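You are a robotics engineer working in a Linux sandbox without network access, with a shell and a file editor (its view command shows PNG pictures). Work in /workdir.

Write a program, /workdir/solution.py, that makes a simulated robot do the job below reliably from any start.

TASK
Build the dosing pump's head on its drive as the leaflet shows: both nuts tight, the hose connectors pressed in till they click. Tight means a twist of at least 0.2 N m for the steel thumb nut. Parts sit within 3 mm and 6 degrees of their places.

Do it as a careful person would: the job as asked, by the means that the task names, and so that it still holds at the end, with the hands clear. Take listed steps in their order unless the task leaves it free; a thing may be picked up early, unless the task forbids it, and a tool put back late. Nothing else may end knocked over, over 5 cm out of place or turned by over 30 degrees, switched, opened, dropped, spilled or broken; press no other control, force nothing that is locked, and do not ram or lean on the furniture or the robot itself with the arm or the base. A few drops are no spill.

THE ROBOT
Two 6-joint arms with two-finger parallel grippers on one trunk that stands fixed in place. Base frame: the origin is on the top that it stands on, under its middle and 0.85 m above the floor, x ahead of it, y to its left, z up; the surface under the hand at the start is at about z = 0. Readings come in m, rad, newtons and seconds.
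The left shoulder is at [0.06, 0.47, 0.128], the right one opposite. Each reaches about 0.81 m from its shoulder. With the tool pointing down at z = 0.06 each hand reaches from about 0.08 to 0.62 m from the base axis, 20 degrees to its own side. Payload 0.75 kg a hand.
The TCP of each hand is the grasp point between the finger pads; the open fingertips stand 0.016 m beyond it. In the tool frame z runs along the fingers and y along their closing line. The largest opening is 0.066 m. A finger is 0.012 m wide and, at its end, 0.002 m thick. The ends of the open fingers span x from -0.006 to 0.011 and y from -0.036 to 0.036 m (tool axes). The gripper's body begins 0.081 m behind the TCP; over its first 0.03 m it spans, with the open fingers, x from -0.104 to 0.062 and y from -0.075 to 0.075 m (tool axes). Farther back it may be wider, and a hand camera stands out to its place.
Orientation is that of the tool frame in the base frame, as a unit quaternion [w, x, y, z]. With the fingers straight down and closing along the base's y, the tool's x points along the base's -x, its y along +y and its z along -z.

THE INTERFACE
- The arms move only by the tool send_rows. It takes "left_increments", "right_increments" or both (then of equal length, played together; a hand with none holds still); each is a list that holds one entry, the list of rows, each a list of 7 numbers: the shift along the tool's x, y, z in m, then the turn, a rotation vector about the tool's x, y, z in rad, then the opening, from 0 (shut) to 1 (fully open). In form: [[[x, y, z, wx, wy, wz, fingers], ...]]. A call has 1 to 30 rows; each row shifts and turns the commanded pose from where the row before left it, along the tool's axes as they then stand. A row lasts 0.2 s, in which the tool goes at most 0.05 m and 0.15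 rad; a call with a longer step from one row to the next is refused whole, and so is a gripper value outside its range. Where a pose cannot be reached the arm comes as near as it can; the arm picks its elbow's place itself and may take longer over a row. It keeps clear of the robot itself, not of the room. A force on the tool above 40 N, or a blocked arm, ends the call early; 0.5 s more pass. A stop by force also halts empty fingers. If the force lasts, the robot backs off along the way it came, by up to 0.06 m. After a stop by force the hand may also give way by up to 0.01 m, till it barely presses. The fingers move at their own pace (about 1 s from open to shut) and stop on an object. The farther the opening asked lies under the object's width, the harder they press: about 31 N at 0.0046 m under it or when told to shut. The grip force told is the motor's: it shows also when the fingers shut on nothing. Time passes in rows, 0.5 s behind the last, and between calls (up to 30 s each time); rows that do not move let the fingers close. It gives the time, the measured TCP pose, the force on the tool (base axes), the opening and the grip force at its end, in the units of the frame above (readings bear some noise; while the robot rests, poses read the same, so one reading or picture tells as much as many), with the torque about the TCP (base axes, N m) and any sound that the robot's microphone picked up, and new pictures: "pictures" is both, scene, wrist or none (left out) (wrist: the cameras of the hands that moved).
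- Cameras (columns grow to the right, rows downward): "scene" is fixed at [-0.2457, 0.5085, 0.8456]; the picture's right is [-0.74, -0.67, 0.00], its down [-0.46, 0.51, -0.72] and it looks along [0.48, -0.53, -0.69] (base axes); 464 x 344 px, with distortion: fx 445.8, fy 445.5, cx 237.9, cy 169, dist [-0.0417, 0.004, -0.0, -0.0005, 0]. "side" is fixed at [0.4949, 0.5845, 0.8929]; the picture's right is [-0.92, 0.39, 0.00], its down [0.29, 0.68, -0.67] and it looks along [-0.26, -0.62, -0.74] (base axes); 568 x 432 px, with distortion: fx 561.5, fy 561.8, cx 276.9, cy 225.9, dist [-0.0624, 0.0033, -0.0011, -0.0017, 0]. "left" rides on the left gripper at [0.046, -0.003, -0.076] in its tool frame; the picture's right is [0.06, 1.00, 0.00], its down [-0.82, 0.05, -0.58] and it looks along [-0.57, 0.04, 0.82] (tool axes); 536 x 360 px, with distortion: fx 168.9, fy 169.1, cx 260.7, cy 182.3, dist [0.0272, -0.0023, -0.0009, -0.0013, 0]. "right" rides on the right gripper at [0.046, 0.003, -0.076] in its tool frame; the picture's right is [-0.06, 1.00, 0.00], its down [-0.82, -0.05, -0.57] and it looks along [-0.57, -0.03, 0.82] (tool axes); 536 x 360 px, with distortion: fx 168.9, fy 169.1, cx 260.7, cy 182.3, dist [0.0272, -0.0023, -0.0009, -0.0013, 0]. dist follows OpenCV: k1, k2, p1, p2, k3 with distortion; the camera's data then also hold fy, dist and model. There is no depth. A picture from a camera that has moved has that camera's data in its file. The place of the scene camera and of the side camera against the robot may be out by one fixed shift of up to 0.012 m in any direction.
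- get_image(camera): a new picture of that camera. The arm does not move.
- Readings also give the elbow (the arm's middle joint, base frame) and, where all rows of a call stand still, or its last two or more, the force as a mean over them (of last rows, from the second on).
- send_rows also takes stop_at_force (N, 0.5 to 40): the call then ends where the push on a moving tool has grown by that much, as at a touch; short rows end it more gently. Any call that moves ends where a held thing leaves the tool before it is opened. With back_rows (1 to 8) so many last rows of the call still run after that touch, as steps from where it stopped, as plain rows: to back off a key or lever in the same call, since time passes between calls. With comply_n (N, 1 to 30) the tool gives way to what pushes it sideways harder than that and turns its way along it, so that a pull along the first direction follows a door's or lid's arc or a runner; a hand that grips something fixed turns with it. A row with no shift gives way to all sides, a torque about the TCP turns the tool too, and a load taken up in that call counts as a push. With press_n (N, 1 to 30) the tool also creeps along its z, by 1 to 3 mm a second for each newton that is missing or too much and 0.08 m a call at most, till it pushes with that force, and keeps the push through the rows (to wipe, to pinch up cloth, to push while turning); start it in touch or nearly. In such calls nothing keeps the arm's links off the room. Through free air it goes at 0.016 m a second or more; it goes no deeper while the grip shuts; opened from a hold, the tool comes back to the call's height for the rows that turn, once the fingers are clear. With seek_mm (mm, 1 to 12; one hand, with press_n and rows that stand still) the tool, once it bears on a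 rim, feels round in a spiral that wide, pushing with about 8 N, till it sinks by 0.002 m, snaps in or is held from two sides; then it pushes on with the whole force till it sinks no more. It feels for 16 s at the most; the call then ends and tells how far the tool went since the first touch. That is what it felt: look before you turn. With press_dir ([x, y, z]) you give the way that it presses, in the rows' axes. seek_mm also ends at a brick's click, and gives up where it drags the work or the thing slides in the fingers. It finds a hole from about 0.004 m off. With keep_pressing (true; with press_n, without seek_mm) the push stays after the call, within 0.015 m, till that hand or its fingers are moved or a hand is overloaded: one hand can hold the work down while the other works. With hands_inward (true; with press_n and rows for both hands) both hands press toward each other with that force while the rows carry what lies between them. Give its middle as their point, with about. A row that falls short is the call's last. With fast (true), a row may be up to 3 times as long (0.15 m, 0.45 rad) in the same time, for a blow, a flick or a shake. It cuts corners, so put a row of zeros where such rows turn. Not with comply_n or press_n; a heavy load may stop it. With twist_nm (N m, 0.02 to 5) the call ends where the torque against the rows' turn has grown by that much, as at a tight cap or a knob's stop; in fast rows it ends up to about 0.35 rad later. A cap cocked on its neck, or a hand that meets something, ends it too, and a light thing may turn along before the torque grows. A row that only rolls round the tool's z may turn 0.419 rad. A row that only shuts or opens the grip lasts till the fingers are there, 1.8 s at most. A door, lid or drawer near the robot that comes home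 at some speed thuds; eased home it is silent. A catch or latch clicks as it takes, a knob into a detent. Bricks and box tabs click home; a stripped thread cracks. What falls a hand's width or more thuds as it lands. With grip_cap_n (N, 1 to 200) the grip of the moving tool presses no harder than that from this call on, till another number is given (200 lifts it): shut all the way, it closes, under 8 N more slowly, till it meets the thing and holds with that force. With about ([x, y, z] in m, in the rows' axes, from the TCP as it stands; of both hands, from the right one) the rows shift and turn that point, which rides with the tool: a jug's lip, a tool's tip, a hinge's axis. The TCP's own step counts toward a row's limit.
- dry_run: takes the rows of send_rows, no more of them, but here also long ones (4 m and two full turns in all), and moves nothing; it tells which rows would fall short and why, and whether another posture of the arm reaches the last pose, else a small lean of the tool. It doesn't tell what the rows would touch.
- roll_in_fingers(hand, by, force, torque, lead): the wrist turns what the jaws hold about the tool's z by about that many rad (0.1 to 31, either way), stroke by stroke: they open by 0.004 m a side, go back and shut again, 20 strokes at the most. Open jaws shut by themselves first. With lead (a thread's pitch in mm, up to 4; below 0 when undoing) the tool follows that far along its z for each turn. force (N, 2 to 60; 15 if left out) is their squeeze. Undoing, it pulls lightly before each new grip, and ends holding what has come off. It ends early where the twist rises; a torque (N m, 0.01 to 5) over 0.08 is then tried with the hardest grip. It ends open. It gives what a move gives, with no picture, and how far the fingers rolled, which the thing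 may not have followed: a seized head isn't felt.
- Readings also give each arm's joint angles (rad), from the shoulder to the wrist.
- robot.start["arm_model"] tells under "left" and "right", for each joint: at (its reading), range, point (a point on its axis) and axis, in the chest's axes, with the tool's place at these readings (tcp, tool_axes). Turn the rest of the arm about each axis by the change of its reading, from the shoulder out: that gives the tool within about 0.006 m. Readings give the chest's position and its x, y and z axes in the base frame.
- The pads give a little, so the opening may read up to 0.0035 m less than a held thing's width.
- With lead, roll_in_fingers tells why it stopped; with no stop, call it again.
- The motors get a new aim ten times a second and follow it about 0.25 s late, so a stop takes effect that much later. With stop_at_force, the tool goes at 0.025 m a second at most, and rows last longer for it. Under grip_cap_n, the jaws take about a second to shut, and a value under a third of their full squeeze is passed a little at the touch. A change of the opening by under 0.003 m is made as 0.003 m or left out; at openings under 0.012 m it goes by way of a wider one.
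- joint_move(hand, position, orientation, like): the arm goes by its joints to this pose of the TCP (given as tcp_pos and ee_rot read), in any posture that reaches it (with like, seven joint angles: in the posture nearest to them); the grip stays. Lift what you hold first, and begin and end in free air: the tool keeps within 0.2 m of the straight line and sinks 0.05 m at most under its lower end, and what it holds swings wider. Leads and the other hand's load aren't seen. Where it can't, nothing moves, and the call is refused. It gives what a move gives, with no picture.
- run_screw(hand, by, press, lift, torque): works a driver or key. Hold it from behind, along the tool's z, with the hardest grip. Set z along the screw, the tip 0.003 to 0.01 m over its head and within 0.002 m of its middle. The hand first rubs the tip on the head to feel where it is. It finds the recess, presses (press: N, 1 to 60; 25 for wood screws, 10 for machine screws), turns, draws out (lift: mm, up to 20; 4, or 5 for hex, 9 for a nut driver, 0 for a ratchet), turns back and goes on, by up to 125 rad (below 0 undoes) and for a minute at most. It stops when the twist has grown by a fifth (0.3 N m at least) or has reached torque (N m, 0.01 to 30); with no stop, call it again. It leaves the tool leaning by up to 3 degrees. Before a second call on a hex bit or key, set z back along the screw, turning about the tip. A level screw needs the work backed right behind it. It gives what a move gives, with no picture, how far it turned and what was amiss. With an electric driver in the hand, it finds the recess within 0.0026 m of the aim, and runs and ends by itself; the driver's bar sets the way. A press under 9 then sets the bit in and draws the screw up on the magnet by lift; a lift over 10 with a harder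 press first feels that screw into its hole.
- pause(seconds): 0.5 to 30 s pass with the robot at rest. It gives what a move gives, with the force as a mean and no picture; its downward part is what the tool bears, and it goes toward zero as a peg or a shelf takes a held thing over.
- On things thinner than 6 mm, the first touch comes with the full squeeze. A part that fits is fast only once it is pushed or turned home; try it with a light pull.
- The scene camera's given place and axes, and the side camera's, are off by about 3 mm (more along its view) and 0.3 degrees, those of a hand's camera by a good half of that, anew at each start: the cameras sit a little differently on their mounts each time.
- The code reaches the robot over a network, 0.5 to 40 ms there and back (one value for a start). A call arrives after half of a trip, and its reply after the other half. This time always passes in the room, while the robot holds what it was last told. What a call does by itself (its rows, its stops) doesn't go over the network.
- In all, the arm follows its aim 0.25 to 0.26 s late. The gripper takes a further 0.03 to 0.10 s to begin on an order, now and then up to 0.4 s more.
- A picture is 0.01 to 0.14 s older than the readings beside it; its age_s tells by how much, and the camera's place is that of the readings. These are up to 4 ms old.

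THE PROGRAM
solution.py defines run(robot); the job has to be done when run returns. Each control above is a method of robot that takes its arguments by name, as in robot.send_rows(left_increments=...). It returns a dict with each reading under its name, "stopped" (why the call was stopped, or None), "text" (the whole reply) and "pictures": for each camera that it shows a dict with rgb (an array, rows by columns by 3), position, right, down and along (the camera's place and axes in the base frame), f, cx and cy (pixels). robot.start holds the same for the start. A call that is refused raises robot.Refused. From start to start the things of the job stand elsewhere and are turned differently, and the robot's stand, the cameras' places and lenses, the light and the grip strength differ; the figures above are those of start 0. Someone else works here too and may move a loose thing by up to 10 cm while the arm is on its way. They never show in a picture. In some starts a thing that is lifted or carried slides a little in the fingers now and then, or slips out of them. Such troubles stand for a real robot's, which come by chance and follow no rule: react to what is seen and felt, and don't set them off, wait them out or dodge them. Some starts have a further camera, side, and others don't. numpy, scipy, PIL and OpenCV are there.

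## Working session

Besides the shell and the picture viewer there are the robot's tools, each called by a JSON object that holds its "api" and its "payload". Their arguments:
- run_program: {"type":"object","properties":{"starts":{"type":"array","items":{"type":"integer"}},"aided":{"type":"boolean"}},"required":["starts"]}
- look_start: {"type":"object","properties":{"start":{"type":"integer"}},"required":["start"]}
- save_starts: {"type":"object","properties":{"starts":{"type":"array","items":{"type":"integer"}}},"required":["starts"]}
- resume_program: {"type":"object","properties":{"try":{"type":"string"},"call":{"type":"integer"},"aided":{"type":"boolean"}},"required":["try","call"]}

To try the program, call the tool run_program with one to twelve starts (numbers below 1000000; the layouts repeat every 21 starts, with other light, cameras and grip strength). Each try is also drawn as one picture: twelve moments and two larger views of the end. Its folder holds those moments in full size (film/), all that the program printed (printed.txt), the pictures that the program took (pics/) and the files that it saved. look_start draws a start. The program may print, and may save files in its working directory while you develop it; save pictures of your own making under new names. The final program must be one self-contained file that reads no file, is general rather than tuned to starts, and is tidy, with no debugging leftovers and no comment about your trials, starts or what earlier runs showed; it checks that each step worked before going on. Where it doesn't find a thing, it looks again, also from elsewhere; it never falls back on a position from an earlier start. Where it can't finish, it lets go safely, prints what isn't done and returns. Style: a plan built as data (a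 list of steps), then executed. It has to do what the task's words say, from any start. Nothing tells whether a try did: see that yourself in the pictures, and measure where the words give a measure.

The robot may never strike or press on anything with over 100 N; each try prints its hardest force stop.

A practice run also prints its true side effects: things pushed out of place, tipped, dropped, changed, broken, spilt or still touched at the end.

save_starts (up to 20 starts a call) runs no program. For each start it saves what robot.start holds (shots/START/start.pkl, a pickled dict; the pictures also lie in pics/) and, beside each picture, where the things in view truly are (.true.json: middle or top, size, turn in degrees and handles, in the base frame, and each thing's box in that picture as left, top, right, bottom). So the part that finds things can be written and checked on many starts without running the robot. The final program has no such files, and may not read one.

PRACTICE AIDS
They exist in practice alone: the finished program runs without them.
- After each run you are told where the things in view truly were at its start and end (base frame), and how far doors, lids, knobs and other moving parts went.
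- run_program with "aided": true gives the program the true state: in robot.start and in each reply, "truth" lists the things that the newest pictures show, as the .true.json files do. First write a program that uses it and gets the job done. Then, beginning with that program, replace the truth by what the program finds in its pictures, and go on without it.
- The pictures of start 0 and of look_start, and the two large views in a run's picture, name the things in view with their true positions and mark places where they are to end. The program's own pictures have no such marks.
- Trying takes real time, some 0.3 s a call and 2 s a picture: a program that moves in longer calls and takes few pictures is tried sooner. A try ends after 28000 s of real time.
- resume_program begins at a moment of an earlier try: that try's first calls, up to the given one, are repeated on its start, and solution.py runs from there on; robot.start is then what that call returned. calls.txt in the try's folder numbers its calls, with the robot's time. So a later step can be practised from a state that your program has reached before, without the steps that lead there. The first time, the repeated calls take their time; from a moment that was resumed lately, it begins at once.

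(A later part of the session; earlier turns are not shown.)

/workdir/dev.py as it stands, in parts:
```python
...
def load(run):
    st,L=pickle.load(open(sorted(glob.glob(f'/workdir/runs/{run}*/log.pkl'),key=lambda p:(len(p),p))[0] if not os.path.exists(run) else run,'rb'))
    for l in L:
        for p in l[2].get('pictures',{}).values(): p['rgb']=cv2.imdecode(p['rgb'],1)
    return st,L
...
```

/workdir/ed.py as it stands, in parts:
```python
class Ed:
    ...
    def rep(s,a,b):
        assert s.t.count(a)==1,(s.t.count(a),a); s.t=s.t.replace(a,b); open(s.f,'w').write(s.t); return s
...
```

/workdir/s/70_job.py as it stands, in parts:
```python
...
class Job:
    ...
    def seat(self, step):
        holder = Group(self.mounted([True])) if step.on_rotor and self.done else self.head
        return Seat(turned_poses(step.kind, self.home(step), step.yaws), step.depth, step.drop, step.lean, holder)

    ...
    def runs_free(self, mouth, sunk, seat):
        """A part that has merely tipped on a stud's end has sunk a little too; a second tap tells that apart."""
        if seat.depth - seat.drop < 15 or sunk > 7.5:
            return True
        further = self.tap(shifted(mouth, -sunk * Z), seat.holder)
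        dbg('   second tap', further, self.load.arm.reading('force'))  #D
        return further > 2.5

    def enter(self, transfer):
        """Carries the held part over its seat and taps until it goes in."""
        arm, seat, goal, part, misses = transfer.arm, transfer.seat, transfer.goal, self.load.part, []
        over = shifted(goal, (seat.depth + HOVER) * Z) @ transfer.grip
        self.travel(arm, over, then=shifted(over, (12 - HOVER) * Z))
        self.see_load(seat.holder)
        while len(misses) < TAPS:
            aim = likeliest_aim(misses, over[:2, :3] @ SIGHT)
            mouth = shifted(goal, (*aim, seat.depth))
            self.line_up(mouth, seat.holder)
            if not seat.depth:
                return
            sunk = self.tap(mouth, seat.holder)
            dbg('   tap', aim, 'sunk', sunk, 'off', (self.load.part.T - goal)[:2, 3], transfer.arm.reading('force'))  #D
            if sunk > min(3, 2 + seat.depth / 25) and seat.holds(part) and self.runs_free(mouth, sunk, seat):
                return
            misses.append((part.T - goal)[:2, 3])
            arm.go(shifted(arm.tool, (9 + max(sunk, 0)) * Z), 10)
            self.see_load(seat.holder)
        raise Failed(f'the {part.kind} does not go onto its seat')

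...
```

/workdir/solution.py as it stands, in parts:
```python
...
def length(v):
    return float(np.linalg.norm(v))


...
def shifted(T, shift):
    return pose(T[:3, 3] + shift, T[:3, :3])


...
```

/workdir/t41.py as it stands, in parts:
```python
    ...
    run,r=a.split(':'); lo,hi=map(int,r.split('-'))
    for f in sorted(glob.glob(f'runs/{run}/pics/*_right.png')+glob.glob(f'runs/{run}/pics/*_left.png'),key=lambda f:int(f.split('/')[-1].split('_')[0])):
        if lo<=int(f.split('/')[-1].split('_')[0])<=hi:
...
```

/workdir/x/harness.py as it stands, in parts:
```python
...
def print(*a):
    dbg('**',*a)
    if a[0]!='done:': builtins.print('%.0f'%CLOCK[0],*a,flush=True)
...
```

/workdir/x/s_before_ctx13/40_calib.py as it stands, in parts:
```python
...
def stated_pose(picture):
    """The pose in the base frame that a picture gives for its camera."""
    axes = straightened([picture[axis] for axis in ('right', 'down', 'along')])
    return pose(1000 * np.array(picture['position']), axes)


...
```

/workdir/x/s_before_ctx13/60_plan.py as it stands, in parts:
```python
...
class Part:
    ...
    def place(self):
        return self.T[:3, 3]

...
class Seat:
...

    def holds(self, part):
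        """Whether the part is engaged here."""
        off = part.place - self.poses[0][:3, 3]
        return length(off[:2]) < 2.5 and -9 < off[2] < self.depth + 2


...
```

```bash
cd /workdir && python3 - <<'E'
from ed import Ed
Ed('60_plan.py').rep('''    def holds(self, part):
        """Whether the part is engaged here."""
        off = part.place - self.poses[0][:3, 3]
        return length(off[:2]) < 2.5 and''','''    def holds(self, part, play=2.5):
        """Whether the part is engaged here, given play mm of doubt about its place."""
        off = part.place - self.poses[0][:3, 3]
        return length(off[:2]) < play and''')
e=Ed('70_job.py')
e.rep('''        arm, seat, goal, part, misses = transfer.arm, transfer.seat, transfer.goal, self.load.part, []
''','''        arm, seat, goal, part = transfer.arm, transfer.seat, transfer.goal, self.load.part
        misses, stray = [], np.zeros(2)     # where taps came down, and how far beside their aims
''')
e.rep('''            mouth = shifted(goal, (*aim, seat.depth))
''','''            mouth = shifted(goal, (*(aim - stray), seat.depth))
''')
e.rep('''and seat.holds(part) and self.runs_free(mouth, sunk, seat):''','''and seat.holds(part, 4.5) and self.runs_free(mouth, sunk, seat):''')
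e.rep('''            misses.append((part.T - goal)[:2, 3])
''','''            misses.append((part.T - goal)[:2, 3])
            stray += .3 * (misses[-1] - aim)
''')
E
python3 build.py final && python3 lint.py; diff x/final_034.py solution.py; cp solution.py x/final_036.py
```

```text
2171 lines
unused def run
unused local outlines score 1418
unused local outlines score 1425
1054,1055c1054,1055
<     def holds(self, part):
<         """Whether the part is engaged here."""
---
>     def holds(self, part, play=2.5):
>         """Whether the part is engaged here, given play mm of doubt about its place."""
1057c1057
<         return length(off[:2]) < 2.5 and -9 < off[2] < self.depth + 2
---
>         return length(off[:2]) < play and -9 < off[2] < self.depth + 2
1579c1579
<         self.leaflet = pose((140, 50, 0), LEANING_BACK)     # until it has been seen
---
>         self.leaflet = pose((140, 50, 0), LEANING_BACK)     # bars the room behind the drive until it has been seen
1704,1706c1704,1707
<         leaflet = find_leaflet(views[::2])
<         if leaflet.score > SEEN:
<             self.leaflet = leaflet.T
---
>         for leaflet in map(find_leaflet, (views[::2], views[1::2])):
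>             if leaflet.score > SEEN:
>                 self.leaflet = leaflet.T
>                 break
1923a1925,1931
>     def runs_free(self, mouth, sunk, seat):
>         """A part that has merely tipped on a stud's end has sunk a little too; a second tap tells that apart."""
>         if seat.depth - seat.drop < 15 or sunk > 7.5:
>             return True
>         further = self.tap(shifted(mouth, -sunk * Z), seat.holder)
>         return further > 2.5
> 
1926c1934,1935
<         arm, seat, goal, part, misses = transfer.arm, transfer.seat, transfer.goal, self.load.part, []
---
>         arm, seat, goal, part = transfer.arm, transfer.seat, transfer.goal, self.load.part
>         misses, stray = [], np.zeros(2)     # where taps came down, and how far beside their aims
1932c1941
<             mouth = shifted(goal, (*aim, seat.depth))
---
>             mouth = shifted(goal, (*(aim - stray), seat.depth))
1937c1946
<             if sunk > min(3, 2 + seat.depth / 25) and seat.holds(part):
---
>             if sunk > min(3, 2 + seat.depth / 25) and seat.holds(part, 4.5) and self.runs_free(mouth, sunk, seat):
1940c1949,1950
<             arm.go(shifted(arm.tool, 9 * Z), 10)
---
>             stray += .3 * (misses[-1] - aim)
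>             arm.go(shifted(arm.tool, (9 + max(sunk, 0)) * Z), 10)
2058c2068
<         """Brings the hand down on the nut's middle, grips it and leans on it lightly, so that the thread takes."""
---
>         """Grips the nut by its middle and leans on it, so that the thread takes and the drive stays put."""
2069c2079
<         arm.press(arm.tool, 3)
---
>         arm.press(arm.tool, 9)
```

{"api": "run_program", "payload": {"starts": [233,235,238,239,240,243,244,246,247,248,249,250]}}

```text
start 233: the program ran to its end; ended at 916 s after 1492 calls; force stops 0; side effects: none; picture: runs/036_start233/film.png
truly, at the start (base frame, m): pump drive middle [0.325, -0.09, 0.067], turned -90.0 degrees; pump rotor middle [0.38, -0.235, 0.025], turned -90.0 degrees; pump roller middle [0.434, -0.163, 0.017], turned -44.0 degrees; pump roller middle [0.466, -0.208, 0.009], turned -37.0 degrees; pump roller middle [0.357, -0.355, 0.017], turned -176.0 degrees; pump roller middle [0.455, -0.126, 0.009], turned 95.0 degrees; rotor disc middle [0.436, -0.344, 0.012], turned 13.0 degrees; tube cassette middle [0.336, 0.206, 0.038], turned 179.0 degrees; pump cover middle [0.193, 0.035, 0.021], turned -84.0 degrees; steel thumb nut middle [0.166, -0.309, 0.008], turned -170.0 degrees; hose connector middle [0.275, -0.382, 0.015], turned -95.0 degrees; steel thumb nut middle [0.269, -0.194, 0.016], turned -180.0 degrees; hose connector middle [0.22, -0.165, 0.015], turned -124.0 degrees; water bottle cap middle [0.52, 0.49, 0.164], turned -85.0 degrees; small beaker middle [0.39, 0.495, 0.034], turned -120.0 degrees; lab beaker middle [0.38, 0.39, 0.048], turned -70.0 degrees
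truly, at the end (base frame, m): pump drive middle [0.324, -0.091, 0.067], turned -90.0 degrees; pump rotor middle [0.329, -0.091, 0.088], turned -86.0 degrees; pump roller middle [0.35, -0.09, 0.089], turned -24.0 degrees; pump roller middle [0.331, -0.111, 0.089], turned -98.0 degrees; pump roller middle [0.328, -0.071, 0.089], turned -124.0 degrees; pump roller middle [0.309, -0.092, 0.089], turned 103.0 degrees; rotor disc middle [0.329, -0.091, 0.102], turned -87.0 degrees; tube cassette middle [0.322, -0.091, 0.1], turned -90.0 degrees; pump cover middle [0.329, -0.091, 0.122], turned -89.0 degrees; steel thumb nut middle [0.329, -0.14, 0.123], turned 144.0 degrees; hose connector middle [0.278, -0.138, 0.117], turned 130.0 degrees; steel thumb nut middle [0.329, -0.042, 0.123], turned 122.0 degrees; hose connector middle [0.277, -0.046, 0.117], turned 21.0 degrees; tube stopper middle [0.22, 0.459, 0.107], turned -96.0 degrees; tube stopper middle [0.223, 0.483, 0.107], turned -90.0 degrees; tube stopper middle [0.222, 0.51, 0.107], turned -90.0 degrees
done: rotor on the shaft
done: roller 1 on its pin
done: roller 2 on its pin
done: roller 3 on its pin
done: roller 4 on its pin
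done: disc on the pins
done: cassette on the studs
done: cover on the studs
done: nut 1 on its stud
done: nut 1 tight
setback: the nut is not where it was
done: nut 2 on its stud
done: nut 2 tight
done: connector 1 pressed in
done: connector 2 pressed in

start 235: the program ran to its end; ended at 912 s after 1353 calls; force stops 0; side effects: none; picture: runs/036_start235/film.png
truly, at the start (base frame, m): pump drive middle [0.325, -0.09, 0.067], turned -90.0 degrees; pump rotor middle [0.408, -0.218, 0.025], turned 14.0 degrees; pump roller middle [0.352, -0.312, 0.017], turned -118.0 degrees; pump roller middle [0.465, -0.059, 0.009], turned 25.0 degrees; pump roller middle [0.32, -0.199, 0.017], turned -160.0 degrees; pump roller middle [0.317, -0.379, 0.017], turned -136.0 degrees; rotor disc middle [0.412, -0.318, 0.013], turned 85.0 degrees; tube cassette middle [0.393, 0.135, 0.038], turned -62.0 degrees; pump cover middle [0.187, 0.14, 0.021], turned 60.0 degrees; steel thumb nut middle [0.165, -0.189, 0.008], turned 145.0 degrees; hose connector middle [0.274, -0.366, 0.015], turned -4.0 degrees; steel thumb nut middle [0.177, -0.031, 0.011], turned 126.0 degrees; hose connector middle [0.271, -0.322, 0.015], turned 25.0 degrees; water bottle cap middle [0.52, 0.49, 0.164], turned -85.0 degrees; small beaker middle [0.39, 0.495, 0.034], turned -120.0 degrees; lab beaker middle [0.38, 0.39, 0.048], turned -70.0 degrees
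truly, at the end (base frame, m): pump drive middle [0.324, -0.091, 0.067], turned -90.0 degrees; pump rotor middle [0.329, -0.091, 0.088], turned -1.0 degrees; pump roller middle [0.309, -0.091, 0.089], turned -108.0 degrees; pump roller middle [0.329, -0.112, 0.089], turned 67.0 degrees; pump roller middle [0.329, -0.071, 0.089], turned -64.0 degrees; rotor disc middle [0.329, -0.092, 0.102], turned 89.0 degrees; tube cassette middle [0.321, -0.092, 0.1], turned -91.0 degrees; pump cover middle [0.329, -0.092, 0.122], turned 90.0 degrees; steel thumb nut middle [0.329, -0.14, 0.123], turned 130.0 degrees; hose connector middle [0.277, -0.046, 0.117], turned 41.0 degrees; steel thumb nut middle [0.33, -0.042, 0.123], turned 32.0 degrees; hose connector middle [0.277, -0.137, 0.117], turned 115.0 degrees; tube stopper middle [0.221, 0.457, 0.107], turned -93.0 degrees; tube stopper middle [0.222, 0.481, 0.107], turned -90.0 degrees; tube stopper middle [0.223, 0.508, 0.107], turned -90.0 degrees; water bottle cap middle [0.52, 0.49, 0.164], turned -85.0 degrees
done: rotor on the shaft
done: roller 1 on its pin
done: roller 2 on its pin
done: roller 3 on its pin
done: roller 4 on its pin
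done: disc on the pins
done: cassette on the studs
done: cover on the studs
done: nut 1 on its stud
done: nut 1 tight
setback: no nut was found that a hand can bring to its seat
done: nut 2 on its stud
done: nut 2 tight
done: connector 1 pressed in
done: connector 2 pressed in

start 238: the program ran to its end; ended at 1120 s after 1593 calls; force stops 0; side effects: none; picture: runs/036_start238/film.png
truly, at the start (base frame, m): pump drive middle [0.325, -0.09, 0.067], turned -90.0 degrees; pump rotor middle [0.386, -0.246, 0.025], turned -1.0 degrees; pump roller middle [0.476, -0.337, 0.009], turned -118.0 degrees; pump roller middle [0.359, 0.015, 0.017], turned -149.0 degrees; pump roller middle [0.474, -0.275, 0.009], turned -141.0 degrees; pump roller middle [0.306, -0.277, 0.017], turned 102.0 degrees; rotor disc middle [0.404, -0.33, 0.013], turned -3.0 degrees; tube cassette middle [0.377, 0.154, 0.038], turned 153.0 degrees; pump cover middle [0.201, 0.197, 0.021], turned -59.0 degrees; steel thumb nut middle [0.212, -0.202, 0.016], turned 86.0 degrees; hose connector middle [0.202, -0.068, 0.015], turned 106.0 degrees; steel thumb nut middle [0.191, -0.464, 0.008], turned -32.0 degrees; hose connector middle [0.352, -0.382, 0.015], turned -64.0 degrees; water bottle cap middle [0.52, 0.49, 0.164], turned -85.0 degrees; small beaker middle [0.39, 0.495, 0.034], turned -120.0 degrees; lab beaker middle [0.38, 0.39, 0.048], turned -70.0 degrees
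truly, at the end (base frame, m): pump drive middle [0.325, -0.092, 0.067], turned -90.0 degrees; pump rotor middle [0.33, -0.092, 0.088], turned -2.0 degrees; pump roller middle [0.329, -0.112, 0.089], turned -85.0 degrees; pump roller middle [0.331, -0.071, 0.089], turned -143.0 degrees; pump roller middle [0.35, -0.093, 0.089], turned -126.0 degrees; pump roller middle [0.31, -0.091, 0.089], turned 67.0 degrees; rotor disc middle [0.33, -0.092, 0.102], turned -2.0 degrees; tube cassette middle [0.322, -0.092, 0.1], turned -90.0 degrees; pump cover middle [0.329, -0.092, 0.122], turned 90.0 degrees; steel thumb nut middle [0.33, -0.141, 0.123], turned 39.0 degrees; hose connector middle [0.278, -0.046, 0.117], turned 22.0 degrees; steel thumb nut middle [0.33, -0.043, 0.123], turned -142.0 degrees; hose connector middle [0.278, -0.138, 0.117], turned -67.0 degrees; glass test tube middle [0.247, 0.428, 0.055], turned -90.0 degrees; lab beaker middle [0.38, 0.39, 0.048], turned -70.0 degrees; sample tube middle [0.222, 0.429, 0.055], turned -90.0 degrees
done: rotor on the shaft
done: roller 1 on its pin
done: roller 2 on its pin
done: roller 3 on its pin
setback: the roller is not where it was
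done: roller 4 on its pin
done: disc on the pins
done: cassette on the studs
done: cover on the studs
done: nut 1 on its stud
done: nut 1 tight
done: nut 2 on its stud
done: nut 2 tight
done: connector 1 pressed in
done: connector 2 pressed in

start 239: the program ran to its end; ended at 991 s after 1507 calls; force stops 0; side effects: none; picture: runs/036_start239/film.png
truly, at the start (base frame, m): pump drive middle [0.314, -0.085, 0.067], turned -88.0 degrees; pump rotor middle [0.49, -0.287, 0.017], turned 92.0 degrees; pump roller middle [0.407, -0.101, 0.017], turned 10.0 degrees; pump roller middle [0.323, -0.233, 0.017], turned 3.0 degrees; pump roller middle [0.46, -0.209, 0.009], turned 50.0 degrees; pump roller middle [0.465, -0.146, 0.009], turned 117.0 degrees; rotor disc middle [0.371, -0.343, 0.013], turned 6.0 degrees; tube cassette middle [0.33, 0.167, 0.038], turned 105.0 degrees; pump cover middle [0.215, 0.112, 0.021], turned -88.0 degrees; steel thumb nut middle [0.175, -0.332, 0.012], turned -45.0 degrees; hose connector middle [0.182, -0.184, 0.015], turned -172.0 degrees; steel thumb nut middle [0.196, -0.018, 0.016], turned 48.0 degrees; hose connector middle [0.188, -0.115, 0.015], turned 130.0 degrees; water bottle cap middle [0.52, 0.49, 0.164], turned -85.0 degrees; small beaker middle [0.39, 0.495, 0.034], turned -120.0 degrees; lab beaker middle [0.38, 0.39, 0.048], turned -70.0 degrees
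truly, at the end (base frame, m): pump drive middle [0.313, -0.087, 0.067], turned -89.0 degrees; pump rotor middle [0.318, -0.087, 0.088], turned 89.0 degrees; pump roller middle [0.318, -0.107, 0.089], turned 98.0 degrees; pump roller middle [0.319, -0.067, 0.089], turned 47.0 degrees; pump roller middle [0.338, -0.087, 0.089], turned 96.0 degrees; pump roller middle [0.298, -0.086, 0.089], turned 72.0 degrees; rotor disc middle [0.318, -0.087, 0.102], turned -1.0 degrees; tube cassette middle [0.31, -0.087, 0.1], turned -88.0 degrees; pump cover middle [0.319, -0.087, 0.122], turned -89.0 degrees; steel thumb nut middle [0.317, -0.038, 0.123], turned -137.0 degrees; hose connector middle [0.268, -0.134, 0.117], turned -53.0 degrees; steel thumb nut middle [0.319, -0.136, 0.123], turned 17.0 degrees; hose connector middle [0.265, -0.043, 0.117], turned 39.0 degrees; tube stopper middle [0.221, 0.457, 0.107], turned -93.0 degrees; tube stopper middle [0.222, 0.481, 0.107], turned -90.0 degrees; tube stopper middle [0.222, 0.507, 0.107], turned -90.0 degrees
done: rotor on the shaft
done: roller 1 on its pin
done: roller 2 on its pin
done: roller 3 on its pin
done: roller 4 on its pin
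done: disc on the pins
done: cassette on the studs
setback: the cover does not sit in its place
done: nut 1 on its stud
done: nut 1 tight
done: nut 2 on its stud
done: nut 2 tight
done: connector 1 pressed in
done: connector 2 pressed in

start 240: the program ran to its end; ended at 969 s after 1795 calls; force stops 0; side effects: none; picture: runs/036_start240/film.png
truly, at the start (base frame, m): pump drive middle [0.325, -0.09, 0.067], turned -90.0 degrees; pump rotor middle [0.486, -0.367, 0.017], turned -171.0 degrees; pump roller middle [0.387, -0.196, 0.017], turned 125.0 degrees; pump roller middle [0.487, -0.306, 0.009], turned 89.0 degrees; pump roller middle [0.302, -0.227, 0.017], turned 35.0 degrees; pump roller middle [0.466, -0.138, 0.009], turned -16.0 degrees; rotor disc middle [0.389, -0.251, 0.013], turned -1.0 degrees; tube cassette middle [0.396, 0.116, 0.038], turned -85.0 degrees; pump cover middle [0.251, 0.057, 0.021], turned 17.0 degrees; steel thumb nut middle [0.162, -0.129, 0.008], turned 24.0 degrees; hose connector middle [0.234, -0.032, 0.015], turned 82.0 degrees; steel thumb nut middle [0.223, -0.078, 0.016], turned -3.0 degrees; hose connector middle [0.188, -0.212, 0.015], turned 159.0 degrees; water bottle cap middle [0.52, 0.49, 0.164], turned -85.0 degrees; small beaker middle [0.39, 0.495, 0.034], turned -120.0 degrees; lab beaker middle [0.38, 0.39, 0.048], turned -70.0 degrees
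truly, at the end (base frame, m): pump drive middle [0.324, -0.091, 0.067], turned -90.0 degrees; pump rotor middle [0.329, -0.091, 0.088], turned 179.0 degrees; pump roller middle [0.329, -0.111, 0.089], turned 114.0 degrees; pump roller middle [0.329, -0.071, 0.089], turned 35.0 degrees; pump roller middle [0.309, -0.09, 0.089], turned -118.0 degrees; rotor disc middle [0.33, -0.091, 0.102], turned -1.0 degrees; tube cassette middle [0.321, -0.091, 0.1], turned -91.0 degrees; pump cover middle [0.329, -0.091, 0.122], turned 89.0 degrees; steel thumb nut middle [0.329, -0.14, 0.123], turned 9.0 degrees; hose connector middle [0.278, -0.045, 0.117], turned 52.0 degrees; steel thumb nut middle [0.329, -0.042, 0.123], turned 4.0 degrees; hose connector middle [0.277, -0.137, 0.117], turned 21.0 degrees; tube stopper middle [0.221, 0.457, 0.107], turned -93.0 degrees; tube stopper middle [0.222, 0.481, 0.107], turned -90.0 degrees; tube stopper middle [0.222, 0.507, 0.107], turned -90.0 degrees; water bottle cap middle [0.52, 0.49, 0.164], turned -85.0 degrees
done: rotor on the shaft
done: roller 1 on its pin
done: roller 2 on its pin
done: roller 3 on its pin
done: roller 4 on its pin
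done: disc on the pins
done: cassette on the studs
done: cover on the studs
done: nut 1 on its stud
done: nut 1 tight
done: nut 2 on its stud
done: nut 2 tight
done: connector 1 pressed in
done: connector 2 pressed in

start 243: the program ran to its end; ended at 885 s after 1985 calls; force stops 0; side effects: none; picture: runs/036_start243/film.png
truly, at the start (base frame, m): pump drive middle [0.31, -0.058, 0.067], turned -92.0 degrees; pump rotor middle [0.38, -0.199, 0.025], turned -169.0 degrees; pump roller middle [0.458, -0.117, 0.009], turned -28.0 degrees; pump roller middle [0.467, -0.359, 0.009], turned 155.0 degrees; pump roller middle [0.459, -0.18, 0.009], turned 10.0 degrees; pump roller middle [0.303, -0.319, 0.017], turned -71.0 degrees; rotor disc middle [0.383, -0.31, 0.013], turned 101.0 degrees; tube cassette middle [0.389, 0.12, 0.038], turned -115.0 degrees; pump cover middle [0.187, 0.157, 0.021], turned -154.0 degrees; steel thumb nut middle [0.178, 0.031, 0.016], turned 124.0 degrees; hose connector middle [0.181, -0.38, 0.008], turned -129.0 degrees; steel thumb nut middle [0.319, -0.431, 0.008], turned 126.0 degrees; hose connector middle [0.208, -0.234, 0.015], turned -36.0 degrees; water bottle cap middle [0.52, 0.49, 0.164], turned -85.0 degrees; small beaker middle [0.39, 0.495, 0.034], turned -120.0 degrees; lab beaker middle [0.38, 0.39, 0.048], turned -70.0 degrees
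truly, at the end (base frame, m): pump drive middle [0.31, -0.059, 0.067], turned -92.0 degrees; pump rotor middle [0.315, -0.06, 0.088], turned 179.0 degrees; pump roller middle [0.295, -0.06, 0.089], turned -70.0 degrees; pump roller middle [0.315, -0.08, 0.089], turned 170.0 degrees; pump roller middle [0.335, -0.06, 0.089], turned -51.0 degrees; pump roller middle [0.315, -0.039, 0.089], turned -24.0 degrees; rotor disc middle [0.315, -0.059, 0.102], turned 89.0 degrees; tube cassette middle [0.307, -0.059, 0.1], turned -93.0 degrees; pump cover middle [0.315, -0.06, 0.122], turned -92.0 degrees; steel thumb nut middle [0.313, -0.108, 0.123], turned 102.0 degrees; hose connector middle [0.265, -0.011, 0.117], turned 36.0 degrees; steel thumb nut middle [0.317, -0.01, 0.123], turned 92.0 degrees; hose connector middle [0.261, -0.103, 0.117], turned 18.0 degrees; tube stopper middle [0.22, 0.457, 0.107], turned -95.0 degrees; tube stopper middle [0.222, 0.482, 0.107], turned -90.0 degrees; tube stopper middle [0.222, 0.508, 0.107], turned -90.0 degrees
done: rotor on the shaft
done: roller 1 on its pin
done: roller 2 on its pin
done: roller 3 on its pin
done: roller 4 on its pin
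done: disc on the pins
done: cassette on the studs
done: cover on the studs
done: nut 1 on its stud
done: nut 1 tight
done: nut 2 on its stud
done: nut 2 tight
done: connector 1 pressed in
done: connector 2 pressed in

start 244: the program ran to its end; ended at 879 s after 1386 calls; force stops 0; side effects: none; picture: runs/036_start244/film.png
truly, at the start (base frame, m): pump drive middle [0.325, -0.09, 0.067], turned -90.0 degrees; pump rotor middle [0.413, -0.237, 0.025], turned -17.0 degrees; pump roller middle [0.294, -0.316, 0.017], turned 52.0 degrees; pump roller middle [0.461, -0.004, 0.009], turned 102.0 degrees; pump roller middle [0.47, -0.32, 0.009], turned 143.0 degrees; pump roller middle [0.429, -0.144, 0.017], turned -127.0 degrees; rotor disc middle [0.391, -0.371, 0.013], turned 60.0 degrees; tube cassette middle [0.393, 0.092, 0.038], turned -89.0 degrees; pump cover middle [0.191, 0.037, 0.021], turned -4.0 degrees; steel thumb nut middle [0.267, -0.383, 0.016], turned -103.0 degrees; hose connector middle [0.285, -0.264, 0.015], turned -11.0 degrees; steel thumb nut middle [0.257, -0.441, 0.008], turned -150.0 degrees; hose connector middle [0.17, -0.171, 0.007], turned -79.0 degrees; water bottle cap middle [0.52, 0.49, 0.164], turned -85.0 degrees; small beaker middle [0.39, 0.495, 0.034], turned -120.0 degrees; lab beaker middle [0.38, 0.39, 0.048], turned -70.0 degrees
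truly, at the end (base frame, m): pump drive middle [0.324, -0.09, 0.067], turned -90.0 degrees; pump rotor middle [0.33, -0.09, 0.088], turned 4.0 degrees; pump roller middle [0.35, -0.089, 0.089], turned 32.0 degrees; pump roller middle [0.33, -0.111, 0.089], turned 112.0 degrees; pump roller middle [0.309, -0.091, 0.089], turned 126.0 degrees; pump roller middle [0.329, -0.07, 0.089], turned -26.0 degrees; rotor disc middle [0.33, -0.09, 0.102], turned 93.0 degrees; tube cassette middle [0.321, -0.09, 0.1], turned -90.0 degrees; pump cover middle [0.329, -0.09, 0.122], turned -90.0 degrees; steel thumb nut middle [0.33, -0.041, 0.123], turned -151.0 degrees; hose connector middle [0.277, -0.136, 0.117], turned 22.0 degrees; steel thumb nut middle [0.329, -0.139, 0.123], turned -168.0 degrees; hose connector middle [0.277, -0.044, 0.117], turned 143.0 degrees; lab beaker middle [0.38, 0.39, 0.048], turned -70.0 degrees; blank tube middle [0.222, 0.377, 0.055], turned -90.0 degrees; cream tube rack middle [0.235, 0.441, 0.031], turned -90.0 degrees
done: rotor on the shaft
done: roller 1 on its pin
done: roller 2 on its pin
done: roller 3 on its pin
done: roller 4 on its pin
done: disc on the pins
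done: cassette on the studs
done: cover on the studs
done: nut 1 on its stud
done: nut 1 tight
done: nut 2 on its stud
done: nut 2 tight
done: connector 1 pressed in
done: connector 2 pressed in

start 246: the program ran to its end; ended at 924 s after 1467 calls; force stops 0; side effects: none; picture: runs/036_start246/film.png
truly, at the start (base frame, m): pump drive middle [0.325, -0.09, 0.067], turned -90.0 degrees; pump rotor middle [0.38, -0.235, 0.025], turned -90.0 degrees; pump roller middle [0.481, -0.287, 0.009], turned 167.0 degrees; pump roller middle [0.455, -0.076, 0.009], turned -31.0 degrees; pump roller middle [0.36, -0.369, 0.017], turned -132.0 degrees; pump roller middle [0.307, -0.359, 0.017], turned -90.0 degrees; rotor disc middle [0.391, -0.311, 0.013], turned 170.0 degrees; tube cassette middle [0.303, 0.212, 0.038], turned -110.0 degrees; pump cover middle [0.176, 0.024, 0.02], turned -113.0 degrees; steel thumb nut middle [0.168, -0.135, 0.008], turned 102.0 degrees; hose connector middle [0.412, -0.417, 0.007], turned 178.0 degrees; steel thumb nut middle [0.271, -0.433, 0.008], turned -79.0 degrees; hose connector middle [0.203, -0.274, 0.015], turned -99.0 degrees; water bottle cap middle [0.52, 0.49, 0.164], turned -85.0 degrees; small beaker middle [0.39, 0.495, 0.034], turned -120.0 degrees; lab beaker middle [0.38, 0.39, 0.048], turned -70.0 degrees
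truly, at the end (base frame, m): pump drive middle [0.325, -0.091, 0.067], turned -90.0 degrees; pump rotor middle [0.329, -0.091, 0.088], turned -89.0 degrees; pump roller middle [0.33, -0.111, 0.089], turned -176.0 degrees; pump roller middle [0.309, -0.091, 0.089], turned -23.0 degrees; pump roller middle [0.329, -0.07, 0.089], turned -112.0 degrees; pump roller middle [0.35, -0.09, 0.089], turned -111.0 degrees; rotor disc middle [0.33, -0.09, 0.102], turned -179.0 degrees; tube cassette middle [0.322, -0.091, 0.1], turned -90.0 degrees; pump cover middle [0.33, -0.09, 0.122], turned -90.0 degrees; steel thumb nut middle [0.33, -0.042, 0.123], turned 39.0 degrees; hose connector middle [0.278, -0.045, 0.117], turned 144.0 degrees; steel thumb nut middle [0.33, -0.14, 0.123], turned -128.0 degrees; hose connector middle [0.278, -0.137, 0.117], turned 133.0 degrees; tube stopper middle [0.221, 0.457, 0.107], turned -93.0 degrees; tube stopper middle [0.222, 0.481, 0.107], turned -90.0 degrees; glass test tube middle [0.247, 0.428, 0.055], turned -90.0 degrees
done: rotor on the shaft
done: roller 1 on its pin
done: roller 2 on its pin
done: roller 3 on its pin
done: roller 4 on its pin
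setback: the disc is not where it was
done: disc on the pins
done: cassette on the studs
done: cover on the studs
done: nut 1 on its stud
done: nut 1 tight
done: nut 2 on its stud
done: nut 2 tight
done: connector 1 pressed in
done: connector 2 pressed in

start 247: the program ran to its end; ended at 1144 s after 2273 calls; force stops 0; side effects: none; picture: runs/036_start247/film.png
truly, at the start (base frame, m): pump drive middle [0.331, -0.085, 0.067], turned -91.0 degrees; pump rotor middle [0.417, -0.236, 0.025], turned 145.0 degrees; pump roller middle [0.309, -0.188, 0.017], turned -151.0 degrees; pump roller middle [0.338, -0.32, 0.017], turned 142.0 degrees; pump roller middle [0.436, -0.072, 0.017], turned 95.0 degrees; pump roller middle [0.326, -0.359, 0.017], turned 84.0 degrees; rotor disc middle [0.425, -0.352, 0.013], turned 42.0 degrees; tube cassette middle [0.38, 0.194, 0.038], turned -73.0 degrees; pump cover middle [0.287, 0.045, 0.021], turned -2.0 degrees; steel thumb nut middle [0.165, -0.174, 0.008], turned -63.0 degrees; hose connector middle [0.163, -0.223, 0.007], turned 69.0 degrees; steel thumb nut middle [0.195, -0.358, 0.016], turned 132.0 degrees; hose connector middle [0.196, -0.121, 0.015], turned 126.0 degrees; water bottle cap middle [0.52, 0.49, 0.164], turned -85.0 degrees; small beaker middle [0.39, 0.495, 0.034], turned -120.0 degrees; lab beaker middle [0.38, 0.39, 0.048], turned -70.0 degrees
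truly, at the end (base frame, m): pump drive middle [0.33, -0.086, 0.067], turned -92.0 degrees; pump rotor middle [0.335, -0.086, 0.088], turned 180.0 degrees; pump roller middle [0.315, -0.086, 0.089], turned 115.0 degrees; pump roller middle [0.355, -0.086, 0.089], turned 58.0 degrees; rotor disc middle [0.335, -0.086, 0.102], turned 90.0 degrees; tube cassette middle [0.327, -0.087, 0.1], turned -92.0 degrees; pump cover middle [0.335, -0.087, 0.122], turned -92.0 degrees; steel thumb nut middle [0.337, -0.037, 0.123], turned -99.0 degrees; hose connector middle [0.285, -0.039, 0.117], turned 36.0 degrees; steel thumb nut middle [0.333, -0.135, 0.123], turned 80.0 degrees; hose connector middle [0.281, -0.131, 0.117], turned 36.0 degrees; tube stopper middle [0.221, 0.457, 0.107], turned -94.0 degrees; tube stopper middle [0.222, 0.482, 0.107], turned -90.0 degrees; tube stopper middle [0.222, 0.508, 0.107], turned -90.0 degrees; water bottle cap middle [0.52, 0.49, 0.164], turned -85.0 degrees; glass test tube middle [0.247, 0.428, 0.055], turned -90.0 degrees
done: rotor on the shaft
done: roller 1 on its pin
done: roller 2 on its pin
done: roller 3 on its pin
done: roller 4 on its pin
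done: disc on the pins
done: cassette on the studs
setback: the hand does not get to the cover
done: cover on the studs
done: nut 1 on its stud
done: nut 1 tight
done: nut 2 on its stud
done: nut 2 tight
done: connector 1 pressed in
done: connector 2 pressed in

start 248: the program ran to its end; ended at 1127 s after 2170 calls; force stops 0; side effects: none; picture: runs/036_start248/film.png
truly, at the start (base frame, m): pump drive middle [0.315, -0.076, 0.067], turned -90.0 degrees; pump rotor middle [0.489, -0.36, 0.017], turned 14.0 degrees; pump roller middle [0.414, -0.241, 0.017], turned -95.0 degrees; pump roller middle [0.452, 0.046, 0.009], turned -163.0 degrees; pump roller middle [0.304, -0.212, 0.017], turned -17.0 degrees; pump roller middle [0.375, -0.186, 0.017], turned 20.0 degrees; rotor disc middle [0.336, -0.358, 0.013], turned -138.0 degrees; tube cassette middle [0.387, 0.161, 0.038], turned -76.0 degrees; pump cover middle [0.159, -0.044, 0.019], turned 63.0 degrees; steel thumb nut middle [0.198, -0.31, 0.016], turned 156.0 degrees; hose connector middle [0.255, -0.235, 0.015], turned -41.0 degrees; steel thumb nut middle [0.239, -0.384, 0.016], turned 93.0 degrees; hose connector middle [0.215, -0.154, 0.015], turned -176.0 degrees; water bottle cap middle [0.52, 0.49, 0.164], turned -85.0 degrees; small beaker middle [0.39, 0.495, 0.034], turned -120.0 degrees; lab beaker middle [0.38, 0.39, 0.048], turned -70.0 degrees
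truly, at the end (base frame, m): pump drive middle [0.315, -0.076, 0.067], turned -90.0 degrees; pump rotor middle [0.319, -0.076, 0.088], turned 4.0 degrees; pump roller middle [0.299, -0.077, 0.089], turned -114.0 degrees; pump roller middle [0.321, -0.097, 0.089], turned -151.0 degrees; pump roller middle [0.34, -0.075, 0.089], turned -68.0 degrees; pump roller middle [0.318, -0.056, 0.089], turned 25.0 degrees; rotor disc middle [0.32, -0.077, 0.102], turned -86.0 degrees; tube cassette middle [0.312, -0.077, 0.1], turned -90.0 degrees; pump cover middle [0.32, -0.076, 0.122], turned 90.0 degrees; steel thumb nut middle [0.32, -0.125, 0.123], turned 125.0 degrees; hose connector middle [0.268, -0.123, 0.117], turned 38.0 degrees; steel thumb nut middle [0.319, -0.027, 0.123], turned 63.0 degrees; hose connector middle [0.268, -0.031, 0.117], turned 21.0 degrees; tube stopper middle [0.221, 0.457, 0.107], turned -94.0 degrees; tube stopper middle [0.222, 0.482, 0.107], turned -90.0 degrees; tube stopper middle [0.222, 0.508, 0.107], turned -89.0 degrees
done: rotor on the shaft
done: roller 1 on its pin
done: roller 2 on its pin
done: roller 3 on its pin
done: roller 4 on its pin
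done: disc on the pins
setback: the left arm was stopped (stopped in row 6 (left hand): the held thing left the tool; the commanded pose is now the measured one)
setback: the left arm was stopped (stopped in row 4 (left hand): the held thing left the tool; the commanded pose is now the measured one)
done: cassette on the studs
done: cover on the studs
done: nut 1 on its stud
done: nut 1 tight
done: nut 2 on its stud
done: nut 2 tight
done: connector 1 pressed in
done: connector 2 pressed in

start 249: the program ran to its end; ended at 1030 s after 1971 calls; force stops 0; side effects: none; picture: runs/036_start249/film.png
truly, at the start (base frame, m): pump drive middle [0.325, -0.09, 0.067], turned -90.0 degrees; pump rotor middle [0.38, -0.235, 0.025], turned -90.0 degrees; pump roller middle [0.419, -0.13, 0.017], turned 49.0 degrees; pump roller middle [0.47, -0.232, 0.009], turned -34.0 degrees; pump roller middle [0.321, -0.349, 0.017], turned 59.0 degrees; pump roller middle [0.459, -0.354, 0.009], turned 160.0 degrees; rotor disc middle [0.38, -0.33, 0.013], turned -90.0 degrees; tube cassette middle [0.384, 0.211, 0.038], turned -144.0 degrees; pump cover middle [0.223, 0.068, 0.021], turned -178.0 degrees; steel thumb nut middle [0.171, -0.17, 0.013], turned 90.0 degrees; hose connector middle [0.213, -0.252, 0.015], turned -152.0 degrees; steel thumb nut middle [0.225, -0.125, 0.016], turned -2.0 degrees; hose connector middle [0.254, -0.256, 0.015], turned 71.0 degrees; water bottle cap middle [0.52, 0.49, 0.164], turned -85.0 degrees; small beaker middle [0.39, 0.495, 0.034], turned -120.0 degrees; lab beaker middle [0.38, 0.39, 0.048], turned -70.0 degrees
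truly, at the end (base frame, m): pump drive middle [0.324, -0.091, 0.067], turned -90.0 degrees; pump rotor middle [0.329, -0.091, 0.088], turned -85.0 degrees; pump roller middle [0.35, -0.09, 0.089], turned 55.0 degrees; pump roller middle [0.309, -0.093, 0.089], turned -64.0 degrees; pump roller middle [0.327, -0.071, 0.089], turned 103.0 degrees; pump roller middle [0.331, -0.111, 0.089], turned -115.0 degrees; rotor disc middle [0.329, -0.091, 0.102], turned -86.0 degrees; tube cassette middle [0.321, -0.091, 0.1], turned -90.0 degrees; pump cover middle [0.33, -0.091, 0.122], turned 90.0 degrees; steel thumb nut middle [0.329, -0.042, 0.123], turned 72.0 degrees; hose connector middle [0.277, -0.138, 0.117], turned 25.0 degrees; steel thumb nut middle [0.329, -0.14, 0.123], turned 13.0 degrees; hose connector middle [0.277, -0.046, 0.117], turned 28.0 degrees; tube stopper middle [0.22, 0.459, 0.107], turned -97.0 degrees; tube stopper middle [0.222, 0.483, 0.107], turned -90.0 degrees; tube stopper middle [0.223, 0.511, 0.107], turned -89.0 degrees
done: rotor on the shaft
done: roller 1 on its pin
done: roller 2 on its pin
done: roller 3 on its pin
done: roller 4 on its pin
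done: disc on the pins
done: cassette on the studs
done: cover on the studs
done: nut 1 on its stud
done: nut 1 tight
done: nut 2 on its stud
done: nut 2 tight
done: connector 1 pressed in
done: connector 2 pressed in

start 250: the program ran to its end; ended at 797 s after 1200 calls; force stops 0; side effects: none; picture: runs/036_start250/film.png
truly, at the start (base frame, m): pump drive middle [0.314, -0.094, 0.067], turned -90.0 degrees; pump rotor middle [0.368, -0.24, 0.025], turned -90.0 degrees; pump roller middle [0.475, -0.267, 0.009], turned -134.0 degrees; pump roller middle [0.47, -0.368, 0.009], turned -159.0 degrees; pump roller middle [0.471, -0.109, 0.009], turned -173.0 degrees; pump roller middle [0.307, -0.226, 0.017], turned -92.0 degrees; rotor disc middle [0.346, -0.32, 0.013], turned 7.0 degrees; tube cassette middle [0.356, 0.083, 0.038], turned -60.0 degrees; pump cover middle [0.168, 0.145, 0.02], turned -94.0 degrees; steel thumb nut middle [0.223, 0.044, 0.016], turned 177.0 degrees; hose connector middle [0.185, -0.154, 0.015], turned -168.0 degrees; steel thumb nut middle [0.271, -0.472, 0.008], turned -172.0 degrees; hose connector middle [0.267, -0.348, 0.015], turned -114.0 degrees; water bottle cap middle [0.52, 0.49, 0.164], turned -85.0 degrees; small beaker middle [0.39, 0.495, 0.034], turned -120.0 degrees; lab beaker middle [0.38, 0.39, 0.048], turned -70.0 degrees
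truly, at the end (base frame, m): pump drive middle [0.314, -0.096, 0.067], turned -91.0 degrees; pump rotor middle [0.318, -0.096, 0.088], turned -90.0 degrees; pump roller middle [0.338, -0.096, 0.089], turned -132.0 degrees; pump roller middle [0.318, -0.116, 0.089], turned -145.0 degrees; pump roller middle [0.298, -0.096, 0.089], turned 159.0 degrees; pump roller middle [0.318, -0.076, 0.089], turned -113.0 degrees; rotor disc middle [0.318, -0.095, 0.102], turned 0.0 degrees; tube cassette middle [0.311, -0.096, 0.1], turned -91.0 degrees; pump cover middle [0.318, -0.096, 0.122], turned 89.0 degrees; steel thumb nut middle [0.318, -0.145, 0.123], turned 130.0 degrees; hose connector middle [0.267, -0.049, 0.117], turned 38.0 degrees; steel thumb nut middle [0.319, -0.047, 0.123], turned 154.0 degrees; hose connector middle [0.266, -0.141, 0.117], turned -53.0 degrees; tube stopper middle [0.219, 0.458, 0.107], turned -98.0 degrees; water bottle cap middle [0.52, 0.49, 0.164], turned -85.0 degrees; sample tube middle [0.222, 0.429, 0.055], turned -90.0 degrees
done: rotor on the shaft
done: roller 1 on its pin
done: roller 2 on its pin
done: roller 3 on its pin
done: roller 4 on its pin
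done: disc on the pins
done: cassette on the studs
done: cover on the studs
done: nut 1 on its stud
done: nut 1 tight
done: nut 2 on its stud
done: nut 2 tight
done: connector 1 pressed in
done: connector 2 pressed in
```

```bash
cd /workdir
cat > t45.py <<'E'
"""t45.py run... : the last wrist picture of the rotor with open fingers before the disc is fetched"""
import sys,glob,json,numpy as np,cv2
ims=[]
for run in sys.argv[1:]:
    fs=sorted(glob.glob(f'runs/{run}/pics/*_right.png')+glob.glob(f'runs/{run}/pics/*_left.png'),key=lambda f:int(f.split('/')[-1].split('_')[0]))
    out=[]
    for f in fs:
        hsv=cv2.cvtColor(cv2.imread(f),cv2.COLOR_BGR2HSV)[90:220,200:330]
        out.append((f,(((hsv[...,0]<6)|(hsv[...,0]>172))&(hsv[...,1]>140)&(hsv[...,2]>60)).sum()))
    k=next(i for i,o in enumerate(out) if i>40 and o[1]>2500)
    for i in (k-2,k-1,k+7):
        im=cv2.imread(out[i][0])[::-1,::-1][130:310,180:360]
        im=cv2.resize(im,None,fx=2,fy=2,interpolation=cv2.INTER_CUBIC); cv2.putText(im,run[-3:]+' '+out[i][0].split('/')[-1][:-4],(4,14),0,.5,(0,255,255),1); ims.append(im)
cv2.imwrite('v/a.png',np.vstack([np.hstack(ims[i:i+3]) for i in range(0,len(ims),3)]))
E
rm -f v/a.png; python3 t45.py 036_start235 036_start240 036_start247 && echo ok
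```

```text
ok
```

View /workdir/v/a.png

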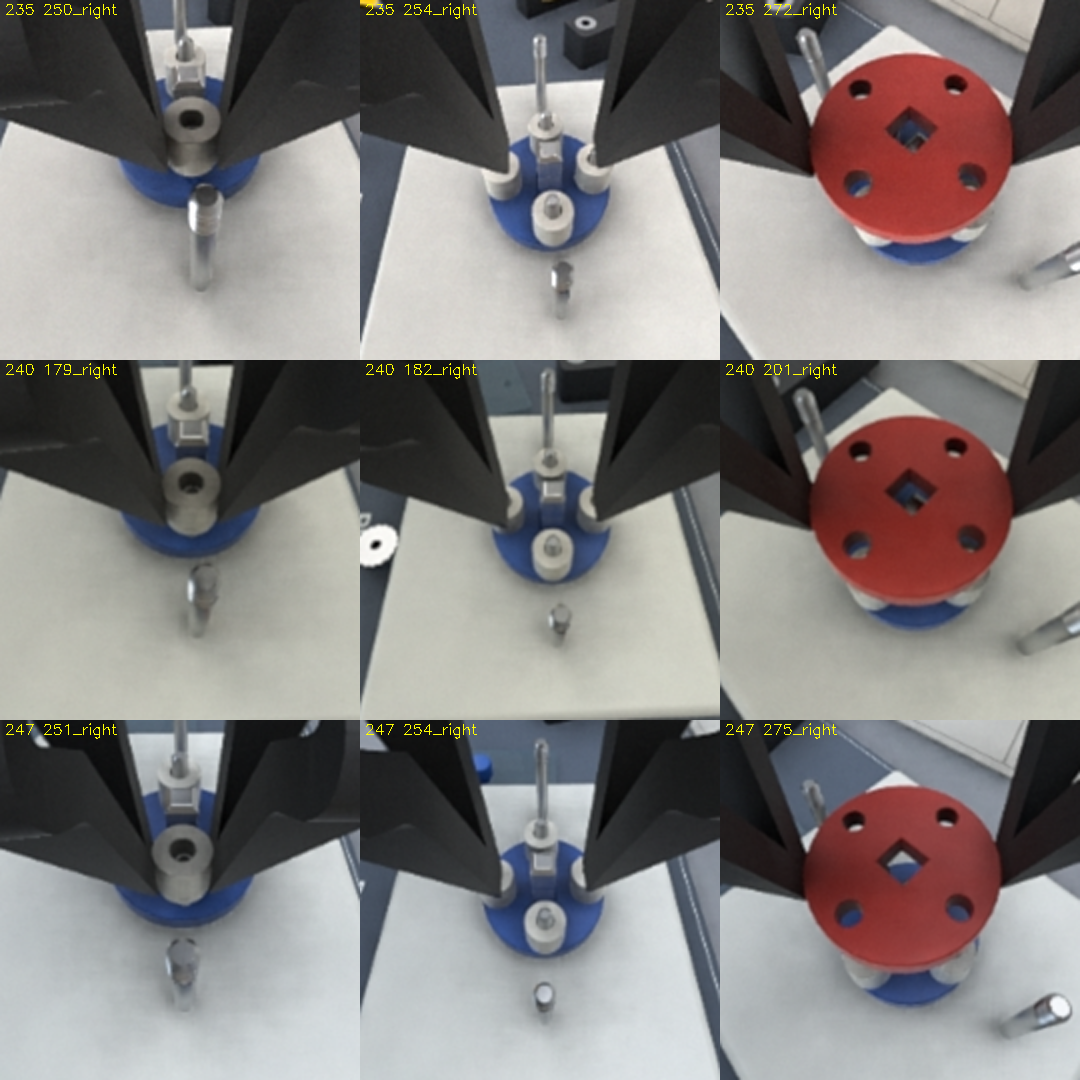

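```bash
cd /workdir && cat > t46.py <<'E'
"""t46.py run n : the n wrist pictures before each later survey (final-build runs)"""
import sys,glob,json,numpy as np,cv2
ims=[]
for a in sys.argv[1:]:
    run,n=a.split(':'); n=int(n)
    fs=sorted(glob.glob(f'runs/{run}/pics/*_right.png')+glob.glob(f'runs/{run}/pics/*_left.png'),key=lambda f:int(f.split('/')[-1].split('_')[0]))
    z=[json.load(open(f[:-4]+'.json'))['position'][2] for f in fs]
    starts=[i for i in range(20,len(fs)-8) if all('left' in f for f in fs[i:i+5]) and all('right' in f for f in fs[i+5:i+9]) and min(z[i:i+9])>.23]
    print(run,[fs[i].split('/')[-1] for i in starts])
    for k in starts:
        for i in range(k-n,k+1):
            im=cv2.imread(fs[i])[::-1,::-1][60:360,90:450]
            im=cv2.resize(im,None,fx=.85,fy=.85); cv2.putText(im,run[-3:]+' '+fs[i].split('/')[-1][:-4],(4,14),0,.5,(0,255,255),1); ims.append(im)
while len(ims)%4: ims.append(0*ims[0])
cv2.imwrite('v/a.png',np.vstack([np.hstack(ims[i:i+4]) for i in range(0,len(ims),4)]))
E
rm -f v/a.png; python3 t46.py 036_start247:7 036_start248:3 036_start239:3
```

```text
036_start247 ['378_left.png']
036_start248 ['241_left.png', '289_left.png']
036_start239 ['300_left.png']
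```

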